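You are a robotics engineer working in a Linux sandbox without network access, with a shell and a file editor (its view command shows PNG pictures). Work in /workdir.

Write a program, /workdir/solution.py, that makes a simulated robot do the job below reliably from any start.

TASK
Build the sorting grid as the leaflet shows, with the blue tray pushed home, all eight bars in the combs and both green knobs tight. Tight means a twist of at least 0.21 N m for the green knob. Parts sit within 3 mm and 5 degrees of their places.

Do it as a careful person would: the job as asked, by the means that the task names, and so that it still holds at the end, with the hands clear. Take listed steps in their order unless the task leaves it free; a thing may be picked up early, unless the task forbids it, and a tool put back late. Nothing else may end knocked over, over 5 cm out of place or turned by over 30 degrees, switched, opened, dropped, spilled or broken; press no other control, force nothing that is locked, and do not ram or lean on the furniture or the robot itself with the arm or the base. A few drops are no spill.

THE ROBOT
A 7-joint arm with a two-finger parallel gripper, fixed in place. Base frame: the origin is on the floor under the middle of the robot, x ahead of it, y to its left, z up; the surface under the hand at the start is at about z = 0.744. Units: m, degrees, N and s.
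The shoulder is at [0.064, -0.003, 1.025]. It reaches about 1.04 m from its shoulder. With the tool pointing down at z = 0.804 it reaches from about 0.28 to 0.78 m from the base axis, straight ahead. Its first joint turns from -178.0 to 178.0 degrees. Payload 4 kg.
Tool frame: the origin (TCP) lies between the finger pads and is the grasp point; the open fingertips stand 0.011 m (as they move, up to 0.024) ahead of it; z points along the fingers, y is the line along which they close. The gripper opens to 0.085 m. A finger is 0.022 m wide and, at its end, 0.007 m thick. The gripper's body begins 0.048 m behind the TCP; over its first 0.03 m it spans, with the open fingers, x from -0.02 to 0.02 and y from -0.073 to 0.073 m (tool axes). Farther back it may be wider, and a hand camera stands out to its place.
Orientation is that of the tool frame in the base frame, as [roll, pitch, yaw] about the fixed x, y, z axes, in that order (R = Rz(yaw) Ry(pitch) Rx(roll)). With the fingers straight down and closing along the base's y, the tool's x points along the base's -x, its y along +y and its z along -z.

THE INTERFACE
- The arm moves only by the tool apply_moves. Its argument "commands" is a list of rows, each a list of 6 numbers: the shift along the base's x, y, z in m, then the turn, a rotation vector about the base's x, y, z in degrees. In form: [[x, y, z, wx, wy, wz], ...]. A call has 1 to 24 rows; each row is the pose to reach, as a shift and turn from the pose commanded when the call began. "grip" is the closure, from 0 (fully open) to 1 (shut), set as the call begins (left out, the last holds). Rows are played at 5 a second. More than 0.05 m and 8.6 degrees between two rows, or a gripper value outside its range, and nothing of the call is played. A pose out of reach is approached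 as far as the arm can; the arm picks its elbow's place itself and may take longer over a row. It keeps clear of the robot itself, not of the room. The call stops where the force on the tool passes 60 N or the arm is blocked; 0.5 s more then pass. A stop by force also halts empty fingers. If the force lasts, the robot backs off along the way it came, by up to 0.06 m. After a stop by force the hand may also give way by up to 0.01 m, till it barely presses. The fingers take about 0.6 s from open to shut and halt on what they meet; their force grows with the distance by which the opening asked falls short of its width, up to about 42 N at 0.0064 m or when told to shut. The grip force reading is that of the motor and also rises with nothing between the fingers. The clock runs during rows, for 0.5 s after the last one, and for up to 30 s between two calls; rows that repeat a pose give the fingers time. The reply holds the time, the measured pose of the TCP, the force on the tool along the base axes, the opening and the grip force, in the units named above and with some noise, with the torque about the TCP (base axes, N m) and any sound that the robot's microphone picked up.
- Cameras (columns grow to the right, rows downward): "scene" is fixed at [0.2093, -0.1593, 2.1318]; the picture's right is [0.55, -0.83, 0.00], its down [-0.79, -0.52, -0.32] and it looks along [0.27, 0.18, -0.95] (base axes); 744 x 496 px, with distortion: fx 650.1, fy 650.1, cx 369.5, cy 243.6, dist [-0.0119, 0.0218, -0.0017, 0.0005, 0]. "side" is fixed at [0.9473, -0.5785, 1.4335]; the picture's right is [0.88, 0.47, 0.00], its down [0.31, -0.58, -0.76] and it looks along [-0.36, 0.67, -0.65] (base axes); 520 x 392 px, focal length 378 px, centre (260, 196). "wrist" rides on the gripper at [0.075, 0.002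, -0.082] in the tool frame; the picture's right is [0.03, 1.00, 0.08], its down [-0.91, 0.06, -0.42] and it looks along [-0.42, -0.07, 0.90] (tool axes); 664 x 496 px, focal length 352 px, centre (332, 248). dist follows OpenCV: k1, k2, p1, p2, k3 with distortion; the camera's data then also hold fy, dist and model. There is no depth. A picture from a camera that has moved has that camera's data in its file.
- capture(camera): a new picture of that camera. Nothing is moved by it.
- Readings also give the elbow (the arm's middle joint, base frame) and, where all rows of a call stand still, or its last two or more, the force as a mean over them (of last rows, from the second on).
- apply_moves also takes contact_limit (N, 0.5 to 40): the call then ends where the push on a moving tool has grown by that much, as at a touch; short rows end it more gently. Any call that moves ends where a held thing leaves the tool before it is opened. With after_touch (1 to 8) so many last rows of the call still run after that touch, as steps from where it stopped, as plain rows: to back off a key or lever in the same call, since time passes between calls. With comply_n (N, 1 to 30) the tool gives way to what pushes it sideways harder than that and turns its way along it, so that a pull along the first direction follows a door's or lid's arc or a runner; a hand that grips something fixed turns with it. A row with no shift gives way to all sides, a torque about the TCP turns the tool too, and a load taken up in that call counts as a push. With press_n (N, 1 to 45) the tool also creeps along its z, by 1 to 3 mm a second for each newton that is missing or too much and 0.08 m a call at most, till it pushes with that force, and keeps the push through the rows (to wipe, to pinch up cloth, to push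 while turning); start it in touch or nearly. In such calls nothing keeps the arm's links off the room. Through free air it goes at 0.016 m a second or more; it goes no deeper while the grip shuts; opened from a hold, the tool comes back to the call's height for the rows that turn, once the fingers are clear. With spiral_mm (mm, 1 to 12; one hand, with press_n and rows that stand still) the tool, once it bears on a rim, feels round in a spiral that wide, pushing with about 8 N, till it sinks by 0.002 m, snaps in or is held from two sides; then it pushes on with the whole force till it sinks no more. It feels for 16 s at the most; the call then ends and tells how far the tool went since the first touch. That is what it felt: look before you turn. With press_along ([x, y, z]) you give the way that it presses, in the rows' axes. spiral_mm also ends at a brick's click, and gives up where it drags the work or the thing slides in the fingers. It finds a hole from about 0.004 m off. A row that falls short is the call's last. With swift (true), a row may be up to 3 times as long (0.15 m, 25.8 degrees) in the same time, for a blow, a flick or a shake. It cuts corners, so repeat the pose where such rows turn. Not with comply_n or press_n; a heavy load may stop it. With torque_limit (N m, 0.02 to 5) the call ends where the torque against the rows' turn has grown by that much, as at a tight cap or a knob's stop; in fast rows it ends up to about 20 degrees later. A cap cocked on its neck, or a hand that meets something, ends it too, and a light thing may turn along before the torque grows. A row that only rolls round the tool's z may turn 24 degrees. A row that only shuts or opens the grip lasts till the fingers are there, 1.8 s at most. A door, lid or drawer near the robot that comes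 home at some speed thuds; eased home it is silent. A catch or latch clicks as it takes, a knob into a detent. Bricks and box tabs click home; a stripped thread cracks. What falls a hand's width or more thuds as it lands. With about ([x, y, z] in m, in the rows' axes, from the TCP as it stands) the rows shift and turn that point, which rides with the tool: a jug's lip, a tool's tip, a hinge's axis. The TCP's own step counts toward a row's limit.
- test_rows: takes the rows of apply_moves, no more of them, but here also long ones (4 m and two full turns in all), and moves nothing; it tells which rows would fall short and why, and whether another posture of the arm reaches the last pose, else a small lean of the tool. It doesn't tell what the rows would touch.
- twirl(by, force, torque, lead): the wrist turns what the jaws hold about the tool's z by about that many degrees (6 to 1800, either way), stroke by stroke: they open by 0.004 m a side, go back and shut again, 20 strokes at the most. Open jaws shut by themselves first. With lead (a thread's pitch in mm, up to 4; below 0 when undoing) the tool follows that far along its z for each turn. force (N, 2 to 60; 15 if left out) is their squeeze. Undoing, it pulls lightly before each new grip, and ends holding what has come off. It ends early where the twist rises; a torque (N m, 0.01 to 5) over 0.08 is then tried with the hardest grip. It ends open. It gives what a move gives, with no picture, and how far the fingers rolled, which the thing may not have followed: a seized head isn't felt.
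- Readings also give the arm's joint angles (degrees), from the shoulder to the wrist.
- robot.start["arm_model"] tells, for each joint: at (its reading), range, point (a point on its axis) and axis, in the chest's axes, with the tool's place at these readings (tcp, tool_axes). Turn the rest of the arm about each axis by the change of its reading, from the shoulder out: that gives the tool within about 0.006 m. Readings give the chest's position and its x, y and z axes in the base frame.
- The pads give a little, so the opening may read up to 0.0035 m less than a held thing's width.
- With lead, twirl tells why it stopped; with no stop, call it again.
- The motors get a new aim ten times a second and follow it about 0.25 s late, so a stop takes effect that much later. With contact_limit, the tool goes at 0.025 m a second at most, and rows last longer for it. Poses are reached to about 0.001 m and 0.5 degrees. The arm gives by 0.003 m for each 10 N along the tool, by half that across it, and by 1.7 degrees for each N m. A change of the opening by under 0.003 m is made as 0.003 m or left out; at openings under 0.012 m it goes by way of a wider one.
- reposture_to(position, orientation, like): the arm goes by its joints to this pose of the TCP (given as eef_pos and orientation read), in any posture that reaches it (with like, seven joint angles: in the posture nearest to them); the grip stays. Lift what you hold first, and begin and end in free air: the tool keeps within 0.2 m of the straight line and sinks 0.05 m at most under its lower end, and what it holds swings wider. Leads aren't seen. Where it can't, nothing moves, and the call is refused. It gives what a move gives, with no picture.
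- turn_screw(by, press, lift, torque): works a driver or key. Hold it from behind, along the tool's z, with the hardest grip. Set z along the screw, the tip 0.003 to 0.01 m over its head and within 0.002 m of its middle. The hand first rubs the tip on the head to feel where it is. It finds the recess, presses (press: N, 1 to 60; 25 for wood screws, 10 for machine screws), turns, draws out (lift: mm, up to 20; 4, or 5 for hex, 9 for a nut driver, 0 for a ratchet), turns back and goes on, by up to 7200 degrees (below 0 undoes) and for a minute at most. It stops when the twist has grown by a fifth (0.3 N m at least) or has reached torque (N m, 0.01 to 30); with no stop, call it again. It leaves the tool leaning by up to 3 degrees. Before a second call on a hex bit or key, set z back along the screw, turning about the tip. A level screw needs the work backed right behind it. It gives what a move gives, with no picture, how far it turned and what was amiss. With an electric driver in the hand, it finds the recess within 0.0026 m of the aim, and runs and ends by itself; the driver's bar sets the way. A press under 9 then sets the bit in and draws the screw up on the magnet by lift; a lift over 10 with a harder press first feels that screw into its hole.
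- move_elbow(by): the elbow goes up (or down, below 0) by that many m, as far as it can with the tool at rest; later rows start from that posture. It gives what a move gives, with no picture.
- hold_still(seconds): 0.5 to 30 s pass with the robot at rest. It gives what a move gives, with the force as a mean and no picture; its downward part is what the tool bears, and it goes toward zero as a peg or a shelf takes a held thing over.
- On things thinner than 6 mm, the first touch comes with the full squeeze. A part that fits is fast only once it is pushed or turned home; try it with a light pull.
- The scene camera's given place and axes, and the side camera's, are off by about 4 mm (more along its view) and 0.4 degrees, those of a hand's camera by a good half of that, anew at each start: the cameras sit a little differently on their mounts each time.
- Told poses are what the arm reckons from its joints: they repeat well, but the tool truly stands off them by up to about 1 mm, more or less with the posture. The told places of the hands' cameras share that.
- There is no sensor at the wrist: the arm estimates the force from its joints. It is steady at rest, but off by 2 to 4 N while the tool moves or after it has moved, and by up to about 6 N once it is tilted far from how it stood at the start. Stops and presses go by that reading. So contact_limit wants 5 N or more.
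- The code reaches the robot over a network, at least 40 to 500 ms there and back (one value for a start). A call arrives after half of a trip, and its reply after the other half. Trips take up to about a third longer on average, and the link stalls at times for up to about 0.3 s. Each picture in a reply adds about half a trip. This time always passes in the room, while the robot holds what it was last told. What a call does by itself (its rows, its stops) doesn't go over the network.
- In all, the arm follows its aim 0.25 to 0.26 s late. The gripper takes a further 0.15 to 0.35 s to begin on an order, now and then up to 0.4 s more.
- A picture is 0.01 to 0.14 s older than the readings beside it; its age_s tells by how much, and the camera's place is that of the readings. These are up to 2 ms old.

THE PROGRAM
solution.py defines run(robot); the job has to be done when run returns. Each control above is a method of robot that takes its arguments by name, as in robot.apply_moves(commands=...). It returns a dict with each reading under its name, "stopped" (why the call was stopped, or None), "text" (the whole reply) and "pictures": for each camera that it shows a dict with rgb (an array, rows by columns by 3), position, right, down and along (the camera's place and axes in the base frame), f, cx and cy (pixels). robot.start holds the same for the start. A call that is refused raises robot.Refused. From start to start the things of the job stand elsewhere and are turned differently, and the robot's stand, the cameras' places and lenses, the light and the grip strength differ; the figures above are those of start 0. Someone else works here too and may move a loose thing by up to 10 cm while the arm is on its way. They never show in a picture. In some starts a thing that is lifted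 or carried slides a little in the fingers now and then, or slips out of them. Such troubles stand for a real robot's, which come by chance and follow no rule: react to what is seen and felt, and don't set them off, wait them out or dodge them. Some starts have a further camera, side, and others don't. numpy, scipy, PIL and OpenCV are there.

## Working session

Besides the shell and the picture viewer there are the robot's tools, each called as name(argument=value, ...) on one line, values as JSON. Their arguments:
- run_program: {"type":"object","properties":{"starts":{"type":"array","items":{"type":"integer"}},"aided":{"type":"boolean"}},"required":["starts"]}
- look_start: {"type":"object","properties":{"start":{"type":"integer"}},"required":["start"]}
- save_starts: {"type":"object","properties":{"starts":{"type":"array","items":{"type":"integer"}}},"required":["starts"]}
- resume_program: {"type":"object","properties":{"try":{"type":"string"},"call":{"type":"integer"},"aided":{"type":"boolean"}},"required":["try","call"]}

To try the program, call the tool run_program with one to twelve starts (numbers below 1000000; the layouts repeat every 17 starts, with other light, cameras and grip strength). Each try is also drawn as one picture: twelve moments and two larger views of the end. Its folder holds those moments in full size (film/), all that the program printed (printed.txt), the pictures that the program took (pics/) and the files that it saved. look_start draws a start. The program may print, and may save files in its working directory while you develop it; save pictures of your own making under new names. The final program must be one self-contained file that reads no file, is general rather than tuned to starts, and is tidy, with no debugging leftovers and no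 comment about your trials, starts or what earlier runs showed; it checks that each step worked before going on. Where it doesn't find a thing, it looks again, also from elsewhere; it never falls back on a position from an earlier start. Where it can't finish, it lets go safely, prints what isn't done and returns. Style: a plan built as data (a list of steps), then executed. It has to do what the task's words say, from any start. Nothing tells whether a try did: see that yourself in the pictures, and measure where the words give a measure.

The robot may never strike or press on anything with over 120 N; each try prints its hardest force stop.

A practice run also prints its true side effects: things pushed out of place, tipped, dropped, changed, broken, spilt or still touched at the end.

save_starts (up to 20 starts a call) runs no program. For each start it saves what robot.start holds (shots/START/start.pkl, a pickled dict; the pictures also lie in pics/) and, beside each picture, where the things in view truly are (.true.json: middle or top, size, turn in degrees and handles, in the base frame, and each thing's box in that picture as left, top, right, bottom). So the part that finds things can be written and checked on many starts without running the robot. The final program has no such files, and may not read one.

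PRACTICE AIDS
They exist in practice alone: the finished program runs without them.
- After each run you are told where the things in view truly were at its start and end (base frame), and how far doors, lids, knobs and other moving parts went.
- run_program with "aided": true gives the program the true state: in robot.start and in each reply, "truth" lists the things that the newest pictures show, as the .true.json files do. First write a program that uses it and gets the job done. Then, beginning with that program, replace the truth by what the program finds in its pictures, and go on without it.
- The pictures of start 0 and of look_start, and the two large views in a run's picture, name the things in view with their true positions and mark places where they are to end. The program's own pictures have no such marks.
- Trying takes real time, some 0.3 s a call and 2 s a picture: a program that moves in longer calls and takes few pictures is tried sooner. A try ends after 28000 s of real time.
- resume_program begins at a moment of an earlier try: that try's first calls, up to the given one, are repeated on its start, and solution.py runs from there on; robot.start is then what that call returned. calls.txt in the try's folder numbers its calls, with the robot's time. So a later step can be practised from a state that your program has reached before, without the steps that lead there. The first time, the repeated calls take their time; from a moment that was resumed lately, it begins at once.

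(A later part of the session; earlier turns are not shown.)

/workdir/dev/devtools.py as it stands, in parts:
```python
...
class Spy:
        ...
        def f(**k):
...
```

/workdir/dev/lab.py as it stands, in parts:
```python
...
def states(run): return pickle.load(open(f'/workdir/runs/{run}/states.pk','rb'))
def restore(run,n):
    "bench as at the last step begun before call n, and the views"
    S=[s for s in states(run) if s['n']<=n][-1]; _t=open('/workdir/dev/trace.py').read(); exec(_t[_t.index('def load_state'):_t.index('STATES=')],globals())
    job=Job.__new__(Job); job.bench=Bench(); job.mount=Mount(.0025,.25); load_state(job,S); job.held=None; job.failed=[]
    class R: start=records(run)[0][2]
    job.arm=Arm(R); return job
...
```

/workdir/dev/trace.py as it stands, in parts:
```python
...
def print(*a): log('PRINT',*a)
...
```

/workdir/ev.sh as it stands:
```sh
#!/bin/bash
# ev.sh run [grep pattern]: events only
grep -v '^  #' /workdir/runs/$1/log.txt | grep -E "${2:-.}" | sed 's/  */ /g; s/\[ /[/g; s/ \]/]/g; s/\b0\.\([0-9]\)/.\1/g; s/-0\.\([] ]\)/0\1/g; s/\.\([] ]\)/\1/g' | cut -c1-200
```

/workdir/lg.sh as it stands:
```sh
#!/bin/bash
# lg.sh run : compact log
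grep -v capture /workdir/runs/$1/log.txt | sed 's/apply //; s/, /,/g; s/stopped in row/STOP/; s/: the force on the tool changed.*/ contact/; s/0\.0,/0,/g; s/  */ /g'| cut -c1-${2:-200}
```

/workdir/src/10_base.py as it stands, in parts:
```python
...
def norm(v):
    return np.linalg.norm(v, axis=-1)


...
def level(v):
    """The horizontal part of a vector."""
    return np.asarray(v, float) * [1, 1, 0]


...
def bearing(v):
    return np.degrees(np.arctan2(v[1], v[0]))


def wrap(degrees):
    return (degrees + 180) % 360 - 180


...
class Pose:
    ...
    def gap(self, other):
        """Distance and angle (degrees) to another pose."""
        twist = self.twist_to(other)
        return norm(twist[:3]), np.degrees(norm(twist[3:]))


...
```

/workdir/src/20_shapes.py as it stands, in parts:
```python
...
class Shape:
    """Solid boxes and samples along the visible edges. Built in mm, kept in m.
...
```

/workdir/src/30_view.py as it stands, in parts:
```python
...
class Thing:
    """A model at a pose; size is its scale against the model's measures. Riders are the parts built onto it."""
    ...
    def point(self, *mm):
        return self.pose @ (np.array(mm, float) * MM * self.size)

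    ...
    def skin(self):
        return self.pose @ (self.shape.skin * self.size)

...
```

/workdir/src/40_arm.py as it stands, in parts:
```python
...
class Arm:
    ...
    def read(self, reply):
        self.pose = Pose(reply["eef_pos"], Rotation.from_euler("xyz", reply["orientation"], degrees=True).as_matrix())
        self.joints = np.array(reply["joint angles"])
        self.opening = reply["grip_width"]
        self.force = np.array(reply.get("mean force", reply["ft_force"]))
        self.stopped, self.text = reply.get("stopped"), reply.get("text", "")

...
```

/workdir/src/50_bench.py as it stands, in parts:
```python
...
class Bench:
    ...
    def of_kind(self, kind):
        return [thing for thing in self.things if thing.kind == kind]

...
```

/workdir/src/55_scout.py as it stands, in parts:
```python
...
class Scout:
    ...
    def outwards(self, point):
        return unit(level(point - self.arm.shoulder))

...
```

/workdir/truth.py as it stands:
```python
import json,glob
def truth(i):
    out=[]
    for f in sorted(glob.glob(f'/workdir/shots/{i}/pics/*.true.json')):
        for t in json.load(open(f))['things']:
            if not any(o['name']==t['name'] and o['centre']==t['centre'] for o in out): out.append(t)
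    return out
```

```bash
cd /workdir && cat dev/devtools.py dev/trace.py dev/lab.py rep.py show.py
```

```text
# ======================= development aids
import pickle, time
np.set_printoptions(precision=2,suppress=True,linewidth=200)
LOG=open('log.txt','w')
import builtins
def log(*a): builtins.print(*a,file=LOG,flush=True)
MODEL={'at': [54.44, 15.47, 0.56, 84.4, -0.16, 80.11, 126.13], 'range': [[-175.0, 175.0], [-126.0, 126.0], [-175.0, 175.0], [2.0, 145.0], [-175.0, 175.0], [-117.0, 117.0], [-175.0, 175.0]], 'point': [[0.06, 0.0, -0.1284], [0.0644, -0.0031, 0.0], [0.1022, 0.0388, 0.2028], [0.1297, 0.0882, 0.4055], [0.2456, 0.2578, 0.3698], [0.307, 0.3422, 0.3516], [0.3069, 0.3424, 0.1841]], 'tcp': [0.3069, 0.3424, 0.0421]}
class Spy:
    def __init__(s,robot):
        s.r=robot; s.start=dict(robot.start); s.start.setdefault('arm_model',MODEL); s.Refused=robot.Refused; s.n=0; s.f=open('shots.pk','wb'); s.t=time.time()
        s.last=s.start; s.keep('start',s.start)
    def keep(s,cam,o):
        o=dict(o); o['pictures']={k:{**p,'rgb':cv2.imencode('.jpg',p['rgb'][:,:,::-1],[1,97,cv2.IMWRITE_JPEG_SAMPLING_FACTOR,cv2.IMWRITE_JPEG_SAMPLING_FACTOR_444])[1]} for k,p in o.get('pictures',{}).items()}
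        pickle.dump((s.n,cam,o,{k:v for k,v in getattr(s,'last',s.start).items() if k in('eef_pos','orientation','grip_width')}),s.f); s.f.flush()
    def __getattr__(s,name):
        def f(**k):
            s.n+=1
            try: o=getattr(s.r,name)(**k)
            except s.r.Refused as e: log('  #',s.n,name,'REFUSED',e); raise
            if 'truth' in o: s.truth=o['truth']
            if name=='capture': s.keep(k['camera'],o); log('  #',s.n,'capture',k['camera']); return o
            if name=='test_rows': return o
            s.last=o; c=k.get('commands'); kk={a:(round(b,3) if isinstance(b,float) else b) for a,b in k.items() if a not in('commands','position','orientation','like')}
            log('  #',s.n,name[:5],(len(c),(np.array(c[-1])*[1e3,1e3,1e3,1,1,1]).round(1).tolist()) if c else '',kk or '','t%.0f/%.0f'%(o['clock'],time.time()-s.t),(np.array(o['eef_pos'])*1e3).round(1),'F',np.round(o.get('mean force',o['ft_force']),1),'w%.1f'%(o['grip_width']*1e3),np.round(o['joint angles']).astype(int) if not c else '',o['stopped'] or '',{a:b for a,b in o.items() if a not in ('stopped','text','clock','eef_pos','orientation','ft_force','moment','grip_width','grasp_force','joint angles','elbow','chest position','chest axes','mean force','pictures','truth') and 'joints allow' not in a} or '')
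            if any('sound' in a or 'heard' in a for a in o) or 'sound' in o['text']: log('SOUND',s.n,[l for l in o['text'].split('\n') if 'sound' in l])
            if o['stopped'] and name!='twirl' and 'force on the tool changed' not in o['stopped']: log('STOPPED',s.n,o['stopped'][:90])
            if name=='twirl': log('  # text',o['text'].split('clock')[0][:300].replace('\n',' '),o['moment'])
            return o
        return f
def truths(robot):
    T=[]
    for c in ('scene','wrist','side'):
        try: t=robot.r.capture(camera=c)['truth']; robot.n+=1
        except robot.Refused: continue
        for x in (t['things'] if isinstance(t,dict) else t):
            if not any(o['name']==x['name'] and o['centre']==x['centre'] for o in T): T.append(x)
    return T
def as_things(T,s=None):
    s=s or [t for t in T if 'frame' in t['name']][0]['size'][0]/.194; out=[]
    for t in T:
        k=t['name'].split()[-1]; c=np.array(t['centre']); p=c-Z*t['size'][2]/2
        if k=='tray': P=upright(p,t['yaw'])@Pose([0,.014*s,0])
        elif k in('comb','strip'): P=upright(p,t['yaw']+90)@Pose([0,-.0075*s,0])
        elif k=='bar': P=upright(c,t['yaw'])
        else: P=upright(p,t['yaw'])
        out.append(Thing(k,P,s))
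    return out
def tw(a,b): return (a.twist_to(b)*[1e3,1e3,1e3,57.3,57.3,57.3]).round(2)

# ======================= tracing (development only)
import traceback, builtins
def print(*a): log('PRINT',*a)
CUR={}
def _T():
    t=getattr(CUR['spy'],'truth',None)
    if not t: return []
    t=t['things'] if isinstance(t,dict) else t
    return list(zip(as_things(t,CUR['job'].bench.size),t))
def err(t):
    "truth minus estimate, in the thing's axes, of the bounding middle"
    c=[(u,r) for u,r in _T() if u.kind==t.kind]
    if not c: return ''
    u,r=min(c,key=lambda c:norm(np.array(c[1]['centre'])-t.middle()))
    return 'err%s'%((np.array(r['centre'])-t.middle())@t.pose.R*1e3).round(1)+(' tilt%s'%r['tilt'] if r['tilt'] else '')
def desc(t): return '%s(%.0f,%.0f,%.1f|%.0f)t%.1f'%(t.kind,*(t.pose.p[:2]*1e3),(t.pose.p[2]-CUR['job'].bench.table)*1e3,bearing(t.pose.x),t.trust)
def hook(cls,name,after,before=None):
    f=getattr(cls,name)
    def g(s,*a,**k):
        b=before(s,*a,**k) if before else None; t0=time.process_time(); r=f(s,*a,**k); CUR['cpu']=time.process_time()-t0
        try: after(s,r,b,*a,**k)
        except Exception: log('HOOK',traceback.format_exc())
        return r
    setattr(cls,name,g)
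hook(Bench,'search',lambda s,r,b,*a,**k:[log('+found',desc(t),err(t) if len(a[0])<5 else '') for t in s.things if t not in b and s.outline is not None],lambda s,*a,**k:list(s.things))
hook(Bench,'measure',lambda s,r,b,t,v,least=0,f=None:(least!=-1 or not r or norm(b.p-t.pose.p)>.003) and least!=0 and log('measure',desc(t),'ok' if r else 'GONE',tw(b,t.pose).round(1),err(t)),lambda s,t,*a:t.pose)
hook(Bench,'calibrate',lambda s,r,b,v:log('calib size %.4f table %.4f match %.2f'%(s.size,s.table,s.frame.match),v[0].mount.twist*[1e3,1e3,1e3,57,57,57],err(s.frame),len(s.things)))
hook(Bench,'map_leaflets',lambda s,r,b,v:log('leaflets',*[(f.shape.boxes[0,0].round(2).tolist(),'%.2f'%f.pose.z[2],str(s.frame.pose.local(f.pose.p))) for f in s.fixtures[1:]]))
hook(Scout,'survey',lambda s,r,b:log('survey',' '.join('%s%.1f'%(t.kind[0],t.trust) for t in s.bench.things[1:]),'MISSING' if len(s.bench.things)<18 else ''))
def _g(s,g,b,t,*a):
    if g is None: log('grasp NONE',desc(t),'cpu%.1f'%CUR['cpu']); return
    log('grasp',t.kind,'cost %.1f open %.0f'%(g.cost,g.opening*1e3),'tips',(g.hold.local(tip_ahead(g.width)*Z)*1e3).round(),'pitch %.0f roll %.0f'%(np.degrees(np.arcsin(g.hold.z[0])),np.degrees(np.arcsin(g.tool.y@t.pose.z))),'INDIRECT' if s.onward_cost(t,g.hold,a[0])>9 else '','SWIVEL %.0f'%np.degrees(np.arcsin(g.tool.y@t.pose.x)) if g.swivel else '','r %.2f cpu%.1f'%(norm(level(t.pose.p-s.arm.shoulder)),CUR['cpu']))
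hook(Planner,'grasp',_g)
hook(Handler,'gauge',lambda s,r,b,v:log('gauge',s.held.kind,tw(b,s.hold).round(1),'m%.2f'%s.held.match,err(s.held)),lambda s,v:s.hold)
hook(Handler,'seize',lambda s,r,b,*a:r or log('pick FAILED'))
hook(Handler,'let_go',lambda s,r,b,*a:0,lambda s,*a:log('let go',s.held.kind,(s.bench.frame.pose.local((s.arm.pose@s.hold).p)/MM/s.bench.size).round(1)))
hook(Handler,'set_aside',lambda s,r,b:log('SET ASIDE'))
hook(Job,'sight',lambda s,r,b:log('sight frame',tw(b,s.bench.frame.pose)[[0,1,2,5]].round(1),'m%.2f'%s.bench.frame.match,err(s.bench.frame)),lambda s:s.bench.frame.pose)
hook(Scout,'look_at_frame',lambda s,r,b:log('frame',tw(b,s.bench.frame.pose)[[0,1,2,5]].round(1),'m%.2f'%s.bench.frame.match,err(s.bench.frame)),lambda s:s.bench.frame.pose)
hook(Job,'frame_goal',lambda s,r,b:log('frame goal',tw(s.bench.frame.pose,r)[[0,1,5]].round(),'cpu%.1f'%CUR['cpu']))
hook(Job,'review',lambda s,r,b,t,p:log('review',t.kind,'ok' if r else 'NOT',tw(s.seat(t.kind,p),t.pose).round(1)))
hook(Job,'build_in',lambda s,r,b,t,p:log('BUILT',t.kind,p))
hook(Job,'find_mouth',lambda s,r,b:(not r or b.gap(s.hold)[1]>.1) and log('MOUTH',r,tw(b,s.hold)[3:]),lambda s:s.hold)
_carry=carry_out
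def save_state(job):
    keep={k:v for k,v in job.__dict__.items() if k not in('robot','arm','frame_views')}
    def enc(o):
        if isinstance(o,Thing): return ('T',id(o),o.kind,o.pose.p.tolist(),o.pose.R.tolist(),float(o.size),float(o.trust),(o.shape.boxes/MM).reshape(-1,6).tolist() if o.kind=='leaflet' else None)
    b=job.bench
    return dict(n=CUR['spy'].n,mount=job.mount.twist.tolist(),eye=(job.eye.p.tolist(),job.eye.R.tolist()),table=float(b.table),size=float(b.size),white=b.white.tolist(),things=[enc(t) for t in b.things],fixtures=[enc(t) for t in b.fixtures],built={k:id(t) for k,t in job.built.items()},outline=b.outline.tolist(),wood=(b.wood[:,:2]*1e3).round().astype(np.int16).tobytes())
def load_state(job,S):
    job.held_shape=None
    b=job.bench; job.mount.twist[:]=S['mount']; job.eye=Pose(*S['eye']); job.pictures_taken=30; b.table,b.size,b.white=S['table'],S['size'],np.array(S['white'],np.float32); ids={}
    def dec(e):
        t=ids[e[1]]=Thing(e[2],Pose(e[3],e[4]),e[5],Shape(bulk=e[7]) if e[7] else None); t.trust=e[6]; return t
    b.things=[dec(e) for e in S['things']]; b.fixtures=[dec(e) for e in S['fixtures']]; b.frame=b.of_kind('frame')[0]
    job.built={k:ids[i] for k,i in S['built'].items()}; b.frame.riders=list(job.built.values()); b.outline=np.array(S['outline'],np.float32)
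    w=np.frombuffer(S['wood'],np.int16).reshape(-1,2)*MM; b.wood=np.c_[w,np.full(len(w),b.table+BOARD_TOP)]
STATES=[]; RESUME=None; STOP=None
def carry_out(job,step):
    global RESUME
    CUR['job']=job
    if RESUME:
        if step.name!=RESUME['step']: return True
        load_state(job,RESUME); RESUME=None; job.frame_views=(job.bench.frame.pose,[job.picture()])
    if STOP and STOP in step.name: raise SystemExit
    log('=====',step.name,'#%d t%.0f/%.0f'%(CUR['spy'].n,CUR['spy'].last['clock'],time.time()-CUR['spy'].t))
    if job.frame_views: STATES.append({**save_state(job),'step':step.name}); pickle.dump(STATES,open('states.pk','wb'))
    return _carry(job,step)
_run=run
def run(robot):
    CUR['spy']=Spy(robot)
    try: _run(CUR['spy'])
    except SystemExit: pass
    except Exception: log('CRASH',traceback.format_exc())
import sys,pickle,glob,time,copy; sys.path.insert(0,'/workdir')
from truth import truth
for _f in sorted(glob.glob('/workdir/src/*.py')): exec(compile(open(_f).read(),_f,'exec'))
np.set_printoptions(precision=2,suppress=True,linewidth=200)
_s=open('/workdir/dev/devtools.py').read(); exec(_s[_s.index('def as_things'):])
def records(run):
    f=open(f'/workdir/runs/{run}/shots.pk','rb'); out=[]
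    while True:
        try: out.append(pickle.load(f))
        except Exception: return out
def decode(p): return {**p,'rgb':cv2.imdecode(p['rgb'],1)[:,:,::-1].copy()}
def toolpose(r): return Pose(r['eef_pos'],Rotation.from_euler('xyz',r['orientation'],degrees=True).as_matrix())
def views(run,only=None):
    M={'wrist':Mount(.0025,.25),'scene':Mount(.004,.4),'side':Mount(.004,.4)}; V={}
    for n,cam,o,r in records(run):
        if cam=='start' or (only and n not in only): continue
        p=decode(o['pictures'][cam]); V[n]=View(p,M[cam],toolpose(r),r['grip_width']) if cam=='wrist' else View(p,M[cam]); V[n].cam=cam; V[n].truth=o.get('truth')
    return V,M
def img(v,gam=.7): return np.ascontiguousarray((255*(v.rgb[:,:,::-1]/255).clip(0,1)**gam).astype(np.uint8))
def draw(view,things,others=(),k=2,crop=None,gam=.7):
    im=cv2.resize(img(view,gam),None,fx=k,fy=k,interpolation=cv2.INTER_CUBIC)
    for t in things:
        tr=Trace(t,view,others,3)
        if not len(tr.edges): continue
        P=tr.points(); S=tr.edges[:,3:6]*t.size@t.pose.R.T*.5
        for a,b in zip(view.project(P-S),view.project(P+S)):
            cv2.line(im,tuple((((a+.5)*k-.5)*16).astype(int)),tuple((((b+.5)*k-.5)*16).astype(int)),(0,0,255),1,cv2.LINE_AA,4)
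    if crop: x,y,w,h=[int(c*k) for c in crop]; im=im[y:y+h,x:x+w]
    return im
def tile(a,n):
    a=list(a); h=max(x.shape[0] for x in a); w=max(x.shape[1] for x in a); a=[np.pad(x,((0,h-x.shape[0]),(0,w-x.shape[1]),(0,0))) for x in a]
    a=a+[a[0]*0]*(-len(a)%n); return np.vstack([np.hstack(a[i:i+n]) for i in range(0,len(a),n)])
def label(im,t): return cv2.putText(im,str(t),(4,20),0,.6,(0,255,255),2)

def survey(i):
    run='005_start%d'%(i or 17) if i<9 else '006_start%d'%i
    S=pickle.load(open(f'/workdir/runs/{run}/shots.pkl','rb')); s0=pickle.load(open(f'/workdir/shots/{i or 17}/start.pkl','rb')); M=Mount(.0025,.25)
    v0=View(s0['pictures']['wrist'],M,toolpose(s0),s0['grip_width']); ct=v0.told.inverse()@v0.tool
    return [View(o['pictures'][c],M,View(o['pictures'][c],M).told@ct,.009) for n,c,o in S if c=='wrist'],v0

def dataset(i):
    """i<17: old survey, else new"""
    if i<17:
        V,v0=survey(i); return V,v0,as_things(truth(i or 17))
    V,M=views(sorted(glob.glob('/workdir/runs/*_start%d'%i))[0].split('/')[-1]); V=list(V.values())[1:]
    v0=copy.copy(V[0]); v0.rgb=np.mean([v.rgb for v in V],0); v0.sway=np.zeros(6)
    return V,v0,as_things(truth(i%17))

def states(run): return pickle.load(open(f'/workdir/runs/{run}/states.pk','rb'))
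def restore(run,n):
    "bench as at the last step begun before call n, and the views"
    S=[s for s in states(run) if s['n']<=n][-1]; _t=open('/workdir/dev/trace.py').read(); exec(_t[_t.index('def load_state'):_t.index('STATES=')],globals())
    job=Job.__new__(Job); job.bench=Bench(); job.mount=Mount(.0025,.25); load_state(job,S); job.held=None; job.failed=[]
    class R: start=records(run)[0][2]
    job.arm=Arm(R); return job
def jviews(run,job,ns):
    V,M=views(run,ns)
    for v in V.values():
        v.mount=job.mount; v.update()
        if v.tool: v.tool=v.told@job.eye.inverse(); v.covers[0].pose=v.tool
    return [V[n] for n in ns if n in V]
def vtruth(v,s): t=v.truth; return as_things(t['things'] if isinstance(t,dict) else t,s)
def strip_view(v,t,L=.095,W=.018,k=3.5,gam=.7):
    "the picture resampled along a bar"
    x=np.arange(-L,L,MM/k); y=np.arange(-W,W,MM/k); P=t.pose.p+x[:,None]*t.pose.x; n=unit(np.cross(t.pose.x,t.pose.p-v.pose.p))
    im=v.sample(v.project(P[None]+y[:,None,None]*n)); im=np.ascontiguousarray((255*(im[:,:,::-1]/255).clip(0,1)**gam).astype(np.uint8))
    for xx in (-73,-40,0,40,73):
        for yy in(-6,6): cv2.circle(im,(int((xx*t.size+L/MM)*k),int((yy*t.size+W/MM)*k)),1,(0,0,255),-1)
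    return im
def rep(f,*pairs):
    import glob
    f=glob.glob('/workdir/src/'+f+'*')[0] if f[0].isdigit() else '/workdir/'+f
    s=open(f).read()
    for a,b in zip(pairs[::2],pairs[1::2]):
        if isinstance(a,tuple):
            i=s.index(a[0]); j=s.index(a[1],i+1) if a[1] else len(s); s=s[:i]+b+s[j:]
        else:
            assert s.count(a)==1,(s.count(a),a); s=s.replace(a,b)
    open(f,'w').write(s)
exec(open('/workdir/dev/lab.py').read())
ns=[int(x) for x in sys.argv[3:]]; k=float(sys.argv[2]); V,M=views(sys.argv[1],ns)
cv2.imwrite('/workdir/v/a.png',tile([label(cv2.resize(img(V[n]),None,fx=k,fy=k,interpolation=cv2.INTER_AREA),n) for n in ns if n in V],min(len(ns),int(1400/(664*k)))))
```

```bash
cd /workdir && ./lg.sh 018_start15 190 | sed -n 40,62p; echo; ./lg.sh 018_start14 190 | sed -n 36,70p; echo; ./lg.sh 018_start12 190 | sed -n 36,66p
```

```text
grasp frame cost 0.9 open 53 tips [-83. 4. 15.] pitch 0 roll 0 r 0.64 cpu0.1
 # 55 (3,[0,0,0,0,0,0.0]) {'grip': 0.382} t118/129 [ 590.3 268.9 1106.8] F [-1.5 1.5 0.2] w53.0 
 # 56 (12,[39.4,67.1,-233.5,-48.5,18.6,24.2]) t121/131 [629.8 336.2 872.8] F [ 0.4 0.8 -1.6] w53.0 
 # 57 (3,[0,0,-57.9,-0,-0,-0.0]) t122/131 [629.1 336. 815.2] F [-0.9 0.4 -0.8] w53.0 
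 # 59 (6,[0.1,-0.3,-25.7,-0,-0,-0.0]) {'contact_limit': 6} t124/133 [630.1 335.4 789.6] F [-0.3 -0.6 0. ] w53.0 
 # 60 (7,[0,-0,-14.0,0,0,0.0]) {'contact_limit': 6} t126/135 [630.2 335.8 777.8] F [-2.3 -1.4 2.5] w53.0 
 # 61 (3,[-0,0,40,0,0,0.0]) t128/136 [629.6 335.3 815.1] F [ 0.5 1. -1. ] w53.0 
pick FAILED
PRINT Trouble: the frame could not be picked up
 # 62 (12,[-114.0,-18.8,116.4,21.9,-16.5,0.1]) t131/137 [515.5 316.3 932.4] F [ 0.2 1.2 -0.9] w53.0 
 # 64 (11,[38.6,73.3,25.6,-27.2,14.8,-1.2]) t134/139 [554.5 390.3 958.2] F [-1.5 -0.4 -1.6] w53.0 
frame [-0.1 0.1 0.4 -0. ] m0.74 err[-0.1 -0.7 -1.2]
frame goal [ 0. 0. -180.] cpu0.8
grasp frame cost 1.0 open 53 tips [83. 4. 15.] pitch 0 roll 0 r 0.64 cpu0.1
grasp frame cost 0.8 open 53 tips [83. 4. 15.] pitch 0 roll -0 r 0.64 cpu0.1
grasp frame cost 0.9 open 53 tips [-83. 4. 15.] pitch 0 roll 0 r 0.64 cpu0.0
grasp frame cost 4.9 open 53 tips [-83. 4. 15.] pitch 0 roll -0 r 0.64 cpu0.1
 # 66 (24,[-50.2,41.1,-71.5,3.6,-7.5,-145.6]) t141/147 [504.3 431.1 886.1] F [ 0.2 -1.7 -1.3] w53.0 
 # 67 (6,[-7.9,5.0,-13.0,1.0,-0.5,-34.2]) t143/148 [496.7 436.3 873.3] F [-0.3 -1. -0.5] w53.0 
 # 68 repos t145/150 [496.2 436.1 873.5] F [-0.3 -2.4 -0.4] w53.0 [ 54 51 20 61 -16 71 -162] 
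 # 69 (3,[0,0,-57.4,0,0,-0.0]) t146/150 [496.3 435.9 816. ] F [-1.7 -0.2 -0.7] w53.0 
 # 71 (6,[0.1,0.3,-26.2,0,0,-0.0]) {'contact_limit': 6} t148/152 [496.2 436.5 789.8] F [-0.6 -1.3 -0.2] w53.0 
 # 72 (7,[-0,0,-14.0,0,0,0.0]) {'contact_limit': 6} t150/153 [495.9 436.5 777.9] F [-2. -3.5 3.3] w53.0 

 # 58 repos t126/131 [ 445.9 -178. 1112.5] F [ 1.3 -1.4 2.6] w85.3 [-48 -4 8 120 -60 53 70] 
leaflets ([-0.25,0.22],'0.50','[-0.01 -0.17 -0. ]')
survey t5.3 s5.8 s5.5 c4.8 c5.1 k6.2 k6.2 b4.4 b4.4 b4.4 b4.1 b4.0 b4.0 b3.8 b2.7 r1.8 r0.9 
===== slide the tray into the frame #59 t126/132
frame goal [ 0. 0. 180.] cpu0.7
grasp frame cost 1.0 open 52 tips [83. 4. 15.] pitch 0 roll 0 r 0.46 cpu0.1
grasp frame cost 0.8 open 52 tips [83. 4. 15.] pitch 0 roll -0 r 0.46 cpu0.0
grasp frame cost 0.9 open 52 tips [-83. 4. 15.] pitch 0 roll 0 r 0.46 cpu0.0
grasp frame cost 1.0 open 52 tips [-83. 4. 15.] pitch 0 roll -0 r 0.46 cpu0.1
 # 60 (3,[0,0,0,0,0,0.0]) {'grip': 0.387} t129/135 [ 445.9 -178. 1112.7] F [ 1.2 -1.4 2.8] w52.4 
 # 61 (12,[73.8,13.4,-235.3,-18.0,48.8,22.6]) t132/136 [ 520. -164.4 876.9] F [-0.5 0.6 4.3] w52.1 
 # 62 (3,[0,0,-58.2,0,0,0.0]) t133/137 [ 520.4 -165. 819.2] F [ 2.1 -0.4 3.1] w52.4 
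 # 64 (6,[-0.8,-0.3,-26.0,0,0,0.0]) {'contact_limit': 6} t135/139 [ 519.3 -165.1 792.9] F [-0.3 0.7 4.3] w52.1 
 # 65 (7,[0,-0,-14.0,0,0,0.0]) {'contact_limit': 6} t137/140 [ 519.5 -165.2 780.5] F [-0.8 -0.2 8.6] w52.1 
 # 66 (3,[0,0,0,0,0,0.0]) {'grip': 1.0} t139/142 [ 519.5 -164.5 780.4] F [-1.2 -2.1 8. ] w38.9 
 # 67 (24,[-74.9,-9.0,90.6,-13.8,3.9,-41.0]) t145/148 [ 444. -174. 870.] F [ -0.4 -1.4 -14.5] w42.1 
 # 68 (24,[-19.2,164.6,0,0,0,-90.0]) t150/154 [426.7 -10.9 873.1] F [ 2.1 -1.1 -5.1] w8.1 
 # 69 (24,[89.0,9.9,-73.7,-12.6,-7.1,-48.5]) t154/158 [513.2 12.5 842.6] F [-0.7 -1.9 3.2] w0.0 STOP 18: the held thing left the tool; the commanded pose is now the measured one {'stopped in
STOPPED 69 STOP 18: the held thing left the tool; the commanded pose is now the measured on
PRINT Trouble: the frame slipped out of the fingers
 # 70 (24,[41.8,-62.6,158.5,18.4,1.6,150.4]) t160/163 [ 555.6 -50. 1001.4] F [ 0.5 -1.8 2.2] w0.0 
 # 71 (5,[-0.4,-6.0,13.0,2.9,2.0,12.8]) t161/164 [ 554.8 -56.7 1014.4] F [-0.1 -1.1 2. ] w0.0 
 # 73 (24,[-65.6,-21.6,1.4,-2.1,-11.8,-151.6]) t167/170 [ 488.7 -77.9 1015.7] F [ 1.3 -2.9 3.3] w0.0 
 # 74 (5,[-9.1,-2.2,-0.5,3.2,-2.3,-13.9]) t169/171 [ 480.2 -79.9 1015.1] F [ 0.7 -1.3 1.4] w0.0 
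 # 75 repos t172/174 [ 479.9 -79.9 1014.8] F [ 0.5 -1.2 1.3] w0.0 [ -12 8 3 107 -8 50 -156] 
frame [ -20.7 29.6 -57.6 -152.7] m0.73 err[ 0.8 0.3 -2.2]
frame goal [-12. 12. 173.] cpu0.5
 # 77 (24,[16.1,91.8,-46.8,-37.6,-6.2,118.5]) t180/181 [495.9 11.3 968.4] F [ 0.7 -4.2 3. ] w0.0 
 # 78 (24,[-15.4,105.5,-43.8,-46.0,-12.8,127.6]) t185/185 [480.4 117.1 923.8] F [ 1.6 -2.7 2.2] w0.0 
 # 79 (5,[-2.8,8.7,-3.1,-3.8,-1.5,10.6]) t187/186 [477.8 126. 921.1] F [ 0.1 -2.7 2.8] w0.0 
 # 80 repos t190/188 [477.5 126.7 921.3] F [-0.2 -1.9 0.9] w0.0 [ 16 14 0 123 -3 21 84] 
 # 82 (15,[132.0,16.2,3.9,-5.6,45.2,-0.0]) t194/192 [609.8 142. 924.6] F [-0.3 -0.9 4.6] w0.0 
measure bar(546,158,17.7|100)t-10.0 GONE [ 1.4 -0.4 -5.4 -0.1 3.3 2.6] err[ 7.3 -40.7 5. ] tilt9
measure rack(562,163,0.1|10)t-1.6 GONE [-5.6 4.2 -0. -0. 0. 2.9] 
+found rack(377,167,0.3|88)t2.8 

 # 58 (11,[52.8,-95.0,-11.1,19.1,10.6,0.4]) t117/140 [ 637.1 138.2 1110. ] F [-0.7 1.3 -0.1] w85.1 
 # 59 repos t119/141 [ 636.4 138.6 1110.2] F [ 1.8 1.5 -0.8] w85.1 [ -4 15 -1 99 -58 41 54] 
leaflets ([-0.21,0.19],'0.50','[0.14 0.06 0. ]')
survey t6.3 s5.0 s4.1 c4.8 c5.5 k6.9 k6.6 b4.9 b4.8 b4.8 b4.6 b4.6 b4.5 b3.5 b2.9 r3.2 r1.6 
===== slide the tray into the frame #60 t119/142
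frame goal [ 0. 0. -90.] cpu0.6
grasp NONE frame(640,256,0.0|44)t0.0 cpu0.2
grasp frame cost 0.7 open 50 tips [79. 4. 14.] pitch 0 roll 0 r 0.63 cpu0.1
grasp NONE frame(640,256,0.0|44)t0.0 cpu0.3
grasp frame cost 0.7 open 50 tips [-79. 4. 14.] pitch 0 roll 0 r 0.63 cpu0.1
 # 61 (3,[0,0,0,0,0,0.0]) {'grip': 0.406} t122/145 [ 636.4 138.5 1109.7] F [ 1.8 1.4 -0.8] w50.4 
 # 62 (21,[-56.3,64.9,-236.3,-60.3,-13.6,111.4]) t127/148 [580.4 203.2 873.1] F [ 0.8 1.2 -0.4] w49.9 
 # 63 (3,[0,0,-59.0,-0,0,0.0]) t128/149 [580.9 203.2 813.8] F [ 0.4 -0.4 0.9] w49.9 
 # 65 (6,[0.2,-0.1,-25.5,0,-0,0.0]) {'contact_limit': 6} t130/151 [580.9 203.2 788.7] F [ 0.9 -0.8 2.2] w49.9 
 # 66 (7,[-0,-0,-14.0,0,0,0.0]) {'contact_limit': 6} t132/152 [580.6 203.4 774.8] F [1.4 0. 1.4] w49.9 
 # 67 (3,[0,0,0,0,0,0.0]) {'grip': 1.0} t134/153 [580.4 203.3 775. ] F [ 1.3 -0.2 1.4] w37.2 
 # 68 (24,[-52.9,50.5,86.8,-5.7,13.1,-41.0]) t139/159 [528.1 255. 863.2] F [ -1.7 0.5 -12.2] w38.7 
 # 69 (24,[59.7,61.4,-69.7,-5.2,-13.4,-48.5]) t142/162 [564.8 336.9 864. ] F [ 0. -0.2 -1.5] w0.0 STOP 13: the held thing left the tool; the commanded pose is now the measured one {'stopped 
STOPPED 69 STOP 13: the held thing left the tool; the commanded pose is now the measured on
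PRINT Trouble: the frame slipped out of the fingers
 # 70 (10,[40.2,-49.8,159.6,-16.3,-11.1,0.2]) t145/164 [ 605. 287. 1023.8] F [ 0.4 0.7 -0.1] w0.0 
 # 72 (11,[-46.8,-69.9,-23.7,25.8,-17.8,1.5]) t147/166 [ 558.5 217.1 1000.4] F [ 0.9 0.4 -0.1] w0.0 
 # 74 (8,[-34.7,-16.7,95.8,0,0,0.0]) t151/170 [ 523.6 200. 1095.5] F [-0.6 0.1 -0.4] w0.0 
 # 76 (9,[16.6,101.0,15.7,-18.1,3.2,-1.4]) t153/172 [ 539.8 301.9 1111.4] F [ 1.1 0.4 -0.2] w0.0 
 # 78 (10,[43.1,2.5,-155.0,-9.1,12.8,-0.5]) t156/175 [583.6 303.8 956.3] F [ 1.1 -0.4 0.5] w0.0 
 # 80 (11,[-36.7,-77.8,-22.9,28.8,-14.0,1.5]) t159/178 [546.5 225.9 933.6] F [0.6 1.5 0.2] w0.0 
PRINT Trouble: the frame is not to be seen
frame goal [0. 0. 0.] cpu0.0
 # 82 (20,[-3.6,-53.7,-21.0,-25.4,22.5,90.0]) t164/183 [543.2 172.8 912.6] F [1.3 0.4 0.3] w0.0 
 # 84 (14,[-93.2,-92.5,-1.4,32.1,-32.3,0.0]) t168/187 [449.9 80. 911.1] F [ 1.2 1.5 -0.2] w0.0 
 # 85 repos t170/188 [449.4 80.1 911.3] F [0.2 0.5 0.8] w0.0 [ -6 16 -2 123 -36 35 169] 
```

View /workdir/start0/pics/000_scene.png

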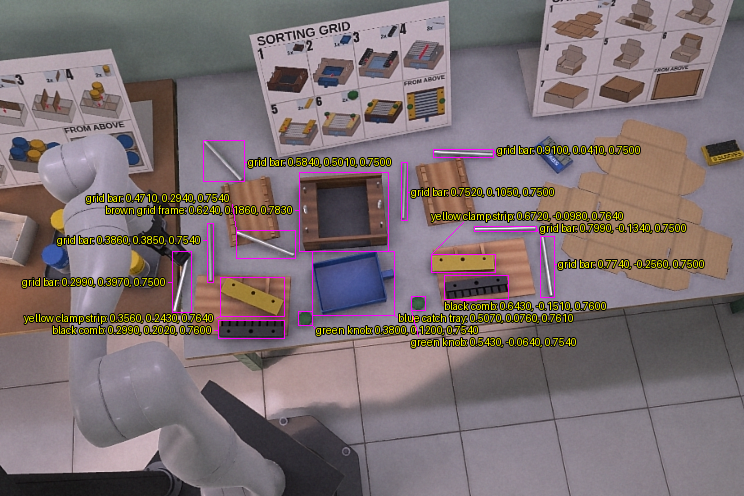

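```bash
cd /workdir && cat > dev/t5.py <<'E'
exec(open('/workdir/dev/lab.py').read())
import os
for i in range(17):
    run=[r.split('/')[-1] for r in sorted(glob.glob('/workdir/runs/01[678]_start%d'%i)) if os.path.exists(r+'/states.pk')]
    if not run: print(i,'none'); continue
    run=run[-1]; S=states(run)[0]; job=restore(run,S['n']); b=job.bench; f=b.frame
    out=job.outwards(f.pose.p)
    hs=Thing('x',f.pose,f.size,Shape(bulk=[(-8,8,-107,-80,16,39)]))
    g={t.kind:round(hs.gap(t.skin(),.08)*1e3) for t in sorted(b.things[1:]+b.fixtures,key=lambda t:-hs.gap(t.skin(),.08)) if hs.gap(t.skin(),.08)<.05}
    tray=b.of_kind('tray')[0]
    print(i,run,'s%.2f r%.3f'%(b.size,norm(level(f.pose.p-job.arm.shoulder))),'yaw %.0f'%wrap(bearing(f.pose.y)-bearing(out)),'studs',[round(norm(level(f.point(s*86,0,0)-job.arm.shoulder)),3) for s in(1,-1)],'handle gap',g,'tray gap %.0f yaw %.0f r%.2f'%(f.gap(tray.skin(),.2)*1e3,wrap(bearing(tray.pose.y)-bearing(out)),norm(level(tray.pose.p-job.arm.shoulder))))
E
python dev/t5.py; ./lg.sh 018_start9 170 | grep -A12 'grasp tray' | head -16
```

```text
0 017_start0 s0.95 r0.594 yaw 20 studs [np.float64(0.626), np.float64(0.572)] handle gap {'tray': 4} tray gap 22 yaw 117 r0.45
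1 018_start1 s1.08 r0.591 yaw 14 studs [np.float64(0.62), np.float64(0.576)] handle gap {'tray': 16} tray gap 39 yaw 110 r0.40
2 016_start2 s1.00 r0.446 yaw 19 studs [np.float64(0.481), np.float64(0.425)] handle gap {'tray': 17} tray gap 36 yaw 103 r0.27
3 016_start3 s0.97 r0.598 yaw 15 studs [np.float64(0.624), np.float64(0.582)] handle gap {'tray': 46} tray gap 65 yaw -64 r0.40
4 017_start4 s1.05 r0.613 yaw -157 studs [np.float64(0.583), np.float64(0.653)] handle gap {'leaflet': 33} tray gap 45 yaw 103 r0.43
5 017_start5 s1.07 r0.470 yaw 6 studs [np.float64(0.488), np.float64(0.469)] handle gap {'tray': 8} tray gap 24 yaw 105 r0.29
6 017_start6 s0.96 r0.502 yaw -58 studs [np.float64(0.435), np.float64(0.574)] handle gap {'bar': 23, 'rack': 12} tray gap 45 yaw 122 r0.36
7 018_start7 s0.92 r0.665 yaw 2 studs [np.float64(0.672), np.float64(0.667)] handle gap {'tray': 44} tray gap 68 yaw 126 r0.44
8 018_start8 s0.94 r0.545 yaw -173 studs [np.float64(0.541), np.float64(0.56)] handle gap {'leaflet': 10} tray gap 48 yaw 99 r0.37
9 018_start9 s1.00 r0.624 yaw 30 studs [np.float64(0.672), np.float64(0.585)] handle gap {'tray': 13} tray gap 23 yaw -79 r0.47
10 018_start10 s1.04 r0.577 yaw 22 studs [np.float64(0.616), np.float64(0.549)] handle gap {'tray': -7} tray gap 18 yaw -69 r0.45
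11 018_start11 s0.98 r0.603 yaw 17 studs [np.float64(0.632), np.float64(0.584)] handle gap {'tray': 47, 'knob': 24} tray gap 71 yaw 105 r0.39
12 018_start12 s1.01 r0.634 yaw 111 studs [np.float64(0.715), np.float64(0.553)] handle gap {'rack': 13} tray gap 36 yaw 111 r0.44
13 018_start13 s1.07 r0.533 yaw 118 studs [np.float64(0.616), np.float64(0.453)] handle gap {'bar': 11, 'rack': 9} tray gap 39 yaw 109 r0.30
14 018_start14 s1.05 r0.465 yaw -165 studs [np.float64(0.45), np.float64(0.496)] handle gap {'leaflet': 48, 'bar': 42} tray gap 20 yaw 99 r0.30
15 018_start15 s1.06 r0.638 yaw -164 studs [np.float64(0.62), np.float64(0.669)] handle gap {'leaflet': 26} tray gap 50 yaw 95 r0.42
16 018_start16 s0.96 r0.495 yaw -162 studs [np.float64(0.476), np.float64(0.527)] handle gap {'leaflet': 11} tray gap 42 yaw 110 r0.33
grasp tray cost 1.1 open 29 tips [ 0. -92. 10.] pitch 0 roll 0 r 0.47 cpu0.0
 # 64 (3,[0,0,0,0,0,0.0]) {'grip': 0.653} t139/141 [414.2 152.2 900.2] F [-0.1 2.3 -0.2] w29.6 
 # 65 (7,[20.1,81.8,-30.5,-11.2,19.9,1.0]) t141/142 [434.4 234.3 869.5] F [-1.1 -1.3 -0.4] w29.6 
 # 66 (4,[0,0,-63.7,-0,0,-0.0]) t143/143 [433.9 234.3 805.7] F [-1.2 -0.3 0. ] w29.6 
 # 68 (6,[0,0.3,-26.1,0,0,0.0]) {'contact_limit': 6} t145/145 [434.5 235. 779.7] F [-0.9 -0.7 0. ] w29.6 
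 # 69 (7,[0.1,0.1,-14.0,0,0,0.0]) {'contact_limit': 6} t147/147 [434.4 235. 765.1] F [-0.9 -0.9 -0.3] w29.6 
 # 70 (3,[0,0,0,0,0,0.0]) {'grip': 1.0} t149/148 [434.4 235. 765.4] F [-0.9 -0.8 0. ] w16.0 
 # 72 (5,[0,0,12.0,0,0,0.0]) t151/151 [434.4 234.8 777.7] F [-1.2 0.7 -3.7] w16.0 
 # 73 (4,[0,0,38.0,0,0,0.0]) t152/152 [434.3 234.8 816.2] F [-0.8 -1.2 -3.9] w16.0 
gauge tray [0. 0. 0. 0. 0. 0.] m0.67 err[1. 0.9 0.4]
 # 75 (24,[36.3,-145.4,64.0,-0.5,-0.4,109.6]) t158/159 [470.7 89.1 879.8] F [-3.6 1.3 -0.3] w16.0 
 # 76 (3,[0,-0,0,-0,0,0.0]) t160/161 [470.8 89.4 879.7] F [-3.7 1. -0.6] w16.0 
 # 77 repos t162/163 [470.5 89.2 879.5] F [-3. -0.7 -1. ] w16.0 [ 11 27 -1 106 1 48 48] 
```

View /workdir/v/ort2.png

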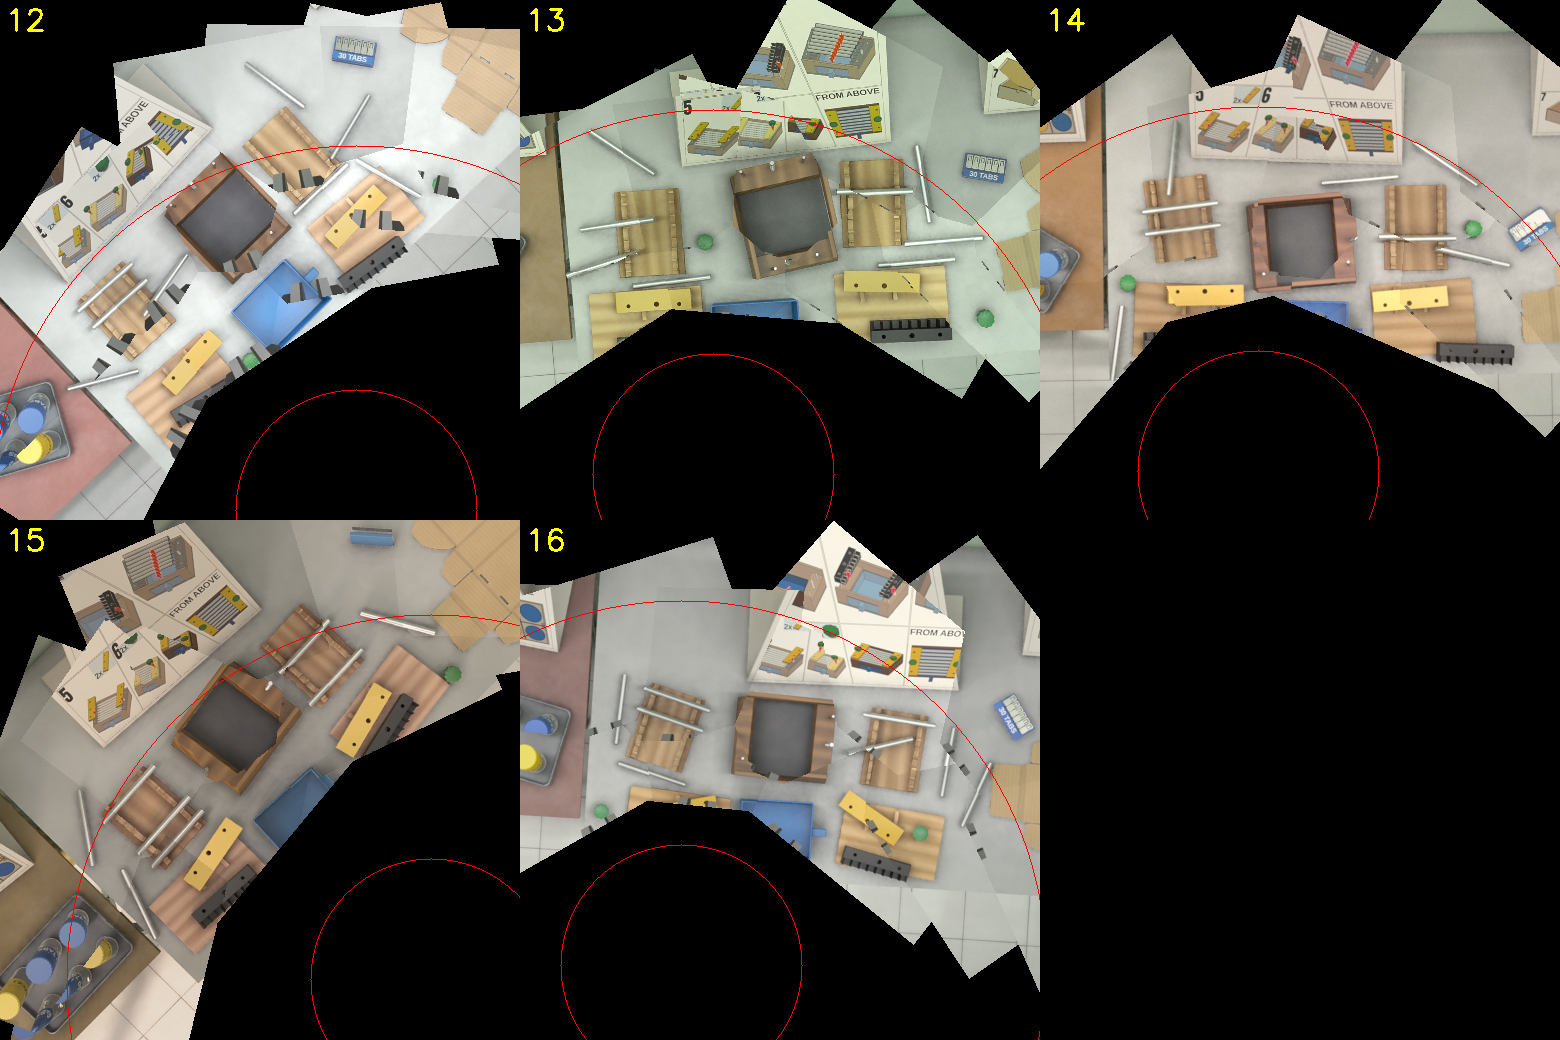

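```bash
cd /workdir && ./ev.sh 018_start10 | tail -42 | cut -c1-130 | head -30; grep -n 'capture' runs/018_start10/log.txt | tail -22 | awk '{printf "%s ",$3}'; echo; ./lg.sh 018_start10 150 | grep -A9 SWIVEL | head -12; echo; ./ev.sh 018_start1 | grep -A22 'right knob' | cut -c1-130 | head -26
```

```text
measure bar(682,93,5.7|40)t3.9 ok [.1 .5 -.3 0 .2 .5] err[-.2 -.2 .6] tilt9
grasp NONE bar(682,93,5.7|40)t3.9 cpu62.7
measure bar(839,-120,6.1|83)t3.1 ok [.3 0 .4 0 .3 0] err[-.5 0 .2]
grasp bar cost 16.9 open 44 tips [-7 0 1] pitch 28 roll -0 SWIVEL -35 r .79 cpu0.7
pick FAILED
measure bar(842,-112,6.3|108)t-.0 GONE [4.2 -5.8 .2 -.2 -.3 -9.7] err[-10.1 .1 0] tilt13
+found bar(845,-121,5.9|108)t2.0 err[-1.3 .2 .4] tilt13
measure bar(845,-121,6.1|108)t2.4 ok [-.1 -.2 .1 0 .5 -.4] err[-1.2 .4 .2] tilt13
grasp bar cost 6.1 open 26 tips [-7 0 1] pitch -28 roll 4 r .79 cpu0.1
gauge bar [-1.3 .2 1.2 0 2.4 0] m0.66 err[.7 .5 -2.1] tilt12
gauge bar [1.5 0 -.4 0 -3.5 .2] m0.75 err[.2 -.5 -1.6] tilt16
sight frame [-.9 .1 -.1 -.1] m0.70 err[1 -.2 -1.8]
gauge bar [-.1 -.1 0 0 1.6 0] m0.73 err[0 -.4 -1.1] tilt16
sight frame [0 -.2 .1 .1] m0.61 err[1 0 -1.9]
let go bar [.4 -42.8 69.5]
frame [.9 0 .1 0] m0.74 err[.1 0 -2]
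HOOK Traceback (most recent call last):
 File "solution.py", line 2092, in g
 try: after(s,r,b,*a,**k)
 ~~~~~^^^^^^^^^^^^^^
TypeError: <lambda>() takes from 5 to 6 positional arguments but 7 were given
review bar ok [-1.7 -.3 .8 0 .4 -.4]
measure bar(575,145,63.2|-51)t4.7 ok [-1.7 -.3 .8 0 .4 -.4] err[1.4 .4 -.9] tilt9
BUILT bar 1
===== lay in bar 8 #409 t926/1195
measure bar(682,93,6.0|39)t3.5 ok [-.2 -.6 .3 0 -.3 -.6] err[0 .4 .3] tilt9
grasp NONE bar(682,93,6.0|39)t3.5 cpu74.0
PRINT Trouble: the hand can't get at the bar
frame [-.3 0 0 0] m0.75 err[.4 0 -2]
measure bar(682,93,6.1|39)t3.5 ok [-.1 .3 .1 0 -.1 -.1] err[.1 .1 .2] tilt9
389 395 398 400 407 409 411 413 415 417 419 421 423 425 427 429 431 433 435 437 439 441 
grasp bar cost 33.5 open 57 tips [62. 0. -4.] pitch 0 roll 0 SWIVEL -48 r 0.65 cpu32.2
 # 167 (3,[0,0,0,0,0,0.0]) {'grip': 0.334} t332/348 [684.8 31.2 903. ] F [-1.3 0.3 0.3] w56.7 
 # 168 (11,[67.2,110,-23.7,-19.6,13.8,-45.2]) t335/350 [752.1 141.5 879.1] F [ 1.8 -0.3 0.5] w56.7 
 # 169 (4,[0,0,-69.0,-0,0,-0.0]) t337/351 [752.3 140.5 810.5] F [ 0.9 -0.8 0.3] w56.7 
 # 171 (6,[0.4,1.1,-26.0,0,0,0.0]) {'contact_limit': 6} t339/352 [752.4 141.8 784.6] F [ 1.5 -1.1 2. ] w56.7 
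 # 172 (7,[0,0,-14.0,0,0,0.0]) {'contact_limit': 6} t341/353 [753.1 141.8 770.1] F [0.7 0.7 0.3] w56.7 
 # 173 (3,[0,0,0,0,0,0.0]) {'grip': 1.0} t343/356 [755.3 138.6 771. ] F [ 3.8 -1.5 -0.2] w0.0 
 # 174 (3,[0,0,0,0,0,0.0]) {'grip': 0.763} t346/358 [754.7 139.4 770.9] F [ 1.4 0. -0.1] w20.0 
 # 175 (3,[0,0,40,0,0,0.0]) t347/359 [752.2 143. 810. ] F [ 0.6 0.7 -0.7] w20.0 
pick FAILED
--
grasp bar cost 16.9 open 44 tips [-7. 0. 1.] pitch 28 roll -0 SWIVEL -35 r 0.79 cpu0.7

===== tighten the right knob #452 t774/703
measure knob(584,74,7.7|47)t6.3 ok [-.1 -.4 .5 0 0 35.2] err[.6 .6 .5]
grasp knob cost .1 open 47 tips [0 0 9] pitch 0 roll 0 r .53 cpu0.1
gauge knob [0 0 .2 0 -.1 0] m0.72 err[.2 .6 1.3]
gauge knob [-.1 .1 .1 .3 .4 .1] m0.72 err[0 .6 1.3]
sight frame [0 .2 -.1 0] m0.73 err[0 .5 -1.7]
gauge knob [.1 -.1 -.1 -.2 -.4 .1] m0.73 err[.6 -.2 1]
sight frame [-.2 -.2 0 0] m0.71 err[.2 .7 -1.7]
frame [-.1 -.1 .4 -.1] m0.75 err[.3 .8 -2]
HOOK Traceback (most recent call last):
 File "solution.py", line 2092, in g
 try: after(s,r,b,*a,**k)
 ~~~~~^^^^^^^^^^^^^^
TypeError: <lambda>() takes from 5 to 6 positional arguments but 7 were given
review knob NOT [-2.9 2 -5.8 0 0 6.7]
frame [.1 .1 -.1 0] m0.74 err[.2 .7 -1.9]
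measure knob(135,395,7.5|56)t5.8 ok [0 .1 .1 0 0 35.8] err[-.3 -.1 .7]
grasp knob cost .1 open 47 tips [0 0 9] pitch 0 roll -0 r .40 cpu0.1
gauge knob [0 0 -.1 -.1 .2 0] m0.74 err[-.2 -.3 1.4]
gauge knob [.1 0 .2 -.1 .1 0] m0.68 err[-.5 .2 .7]
sight frame [.4 0 -.1 .1] m0.66 err[-.2 .7 -1.8]
PRINT Trouble: the knob met something on its way
let go knob [111.8 -148.2 -1.2]
--
PRINT Not done: tighten the right knob; tighten the left knob; take the hand away
```

```bash
cd /workdir && python show.py 018_start10 0.8 170 411 && cp v/a.png v/b.png; ./lg.sh 018_start1 150 | grep -A40 'right knob' | grep -B1 -A6 'rose to' | head -10;  grep -A50 'right knob' runs/018_start1/log.txt | grep capture | head -9 | awk '{printf "%s ",$2}'
```

```text
455 457 461 467 469 471 482 484 
```

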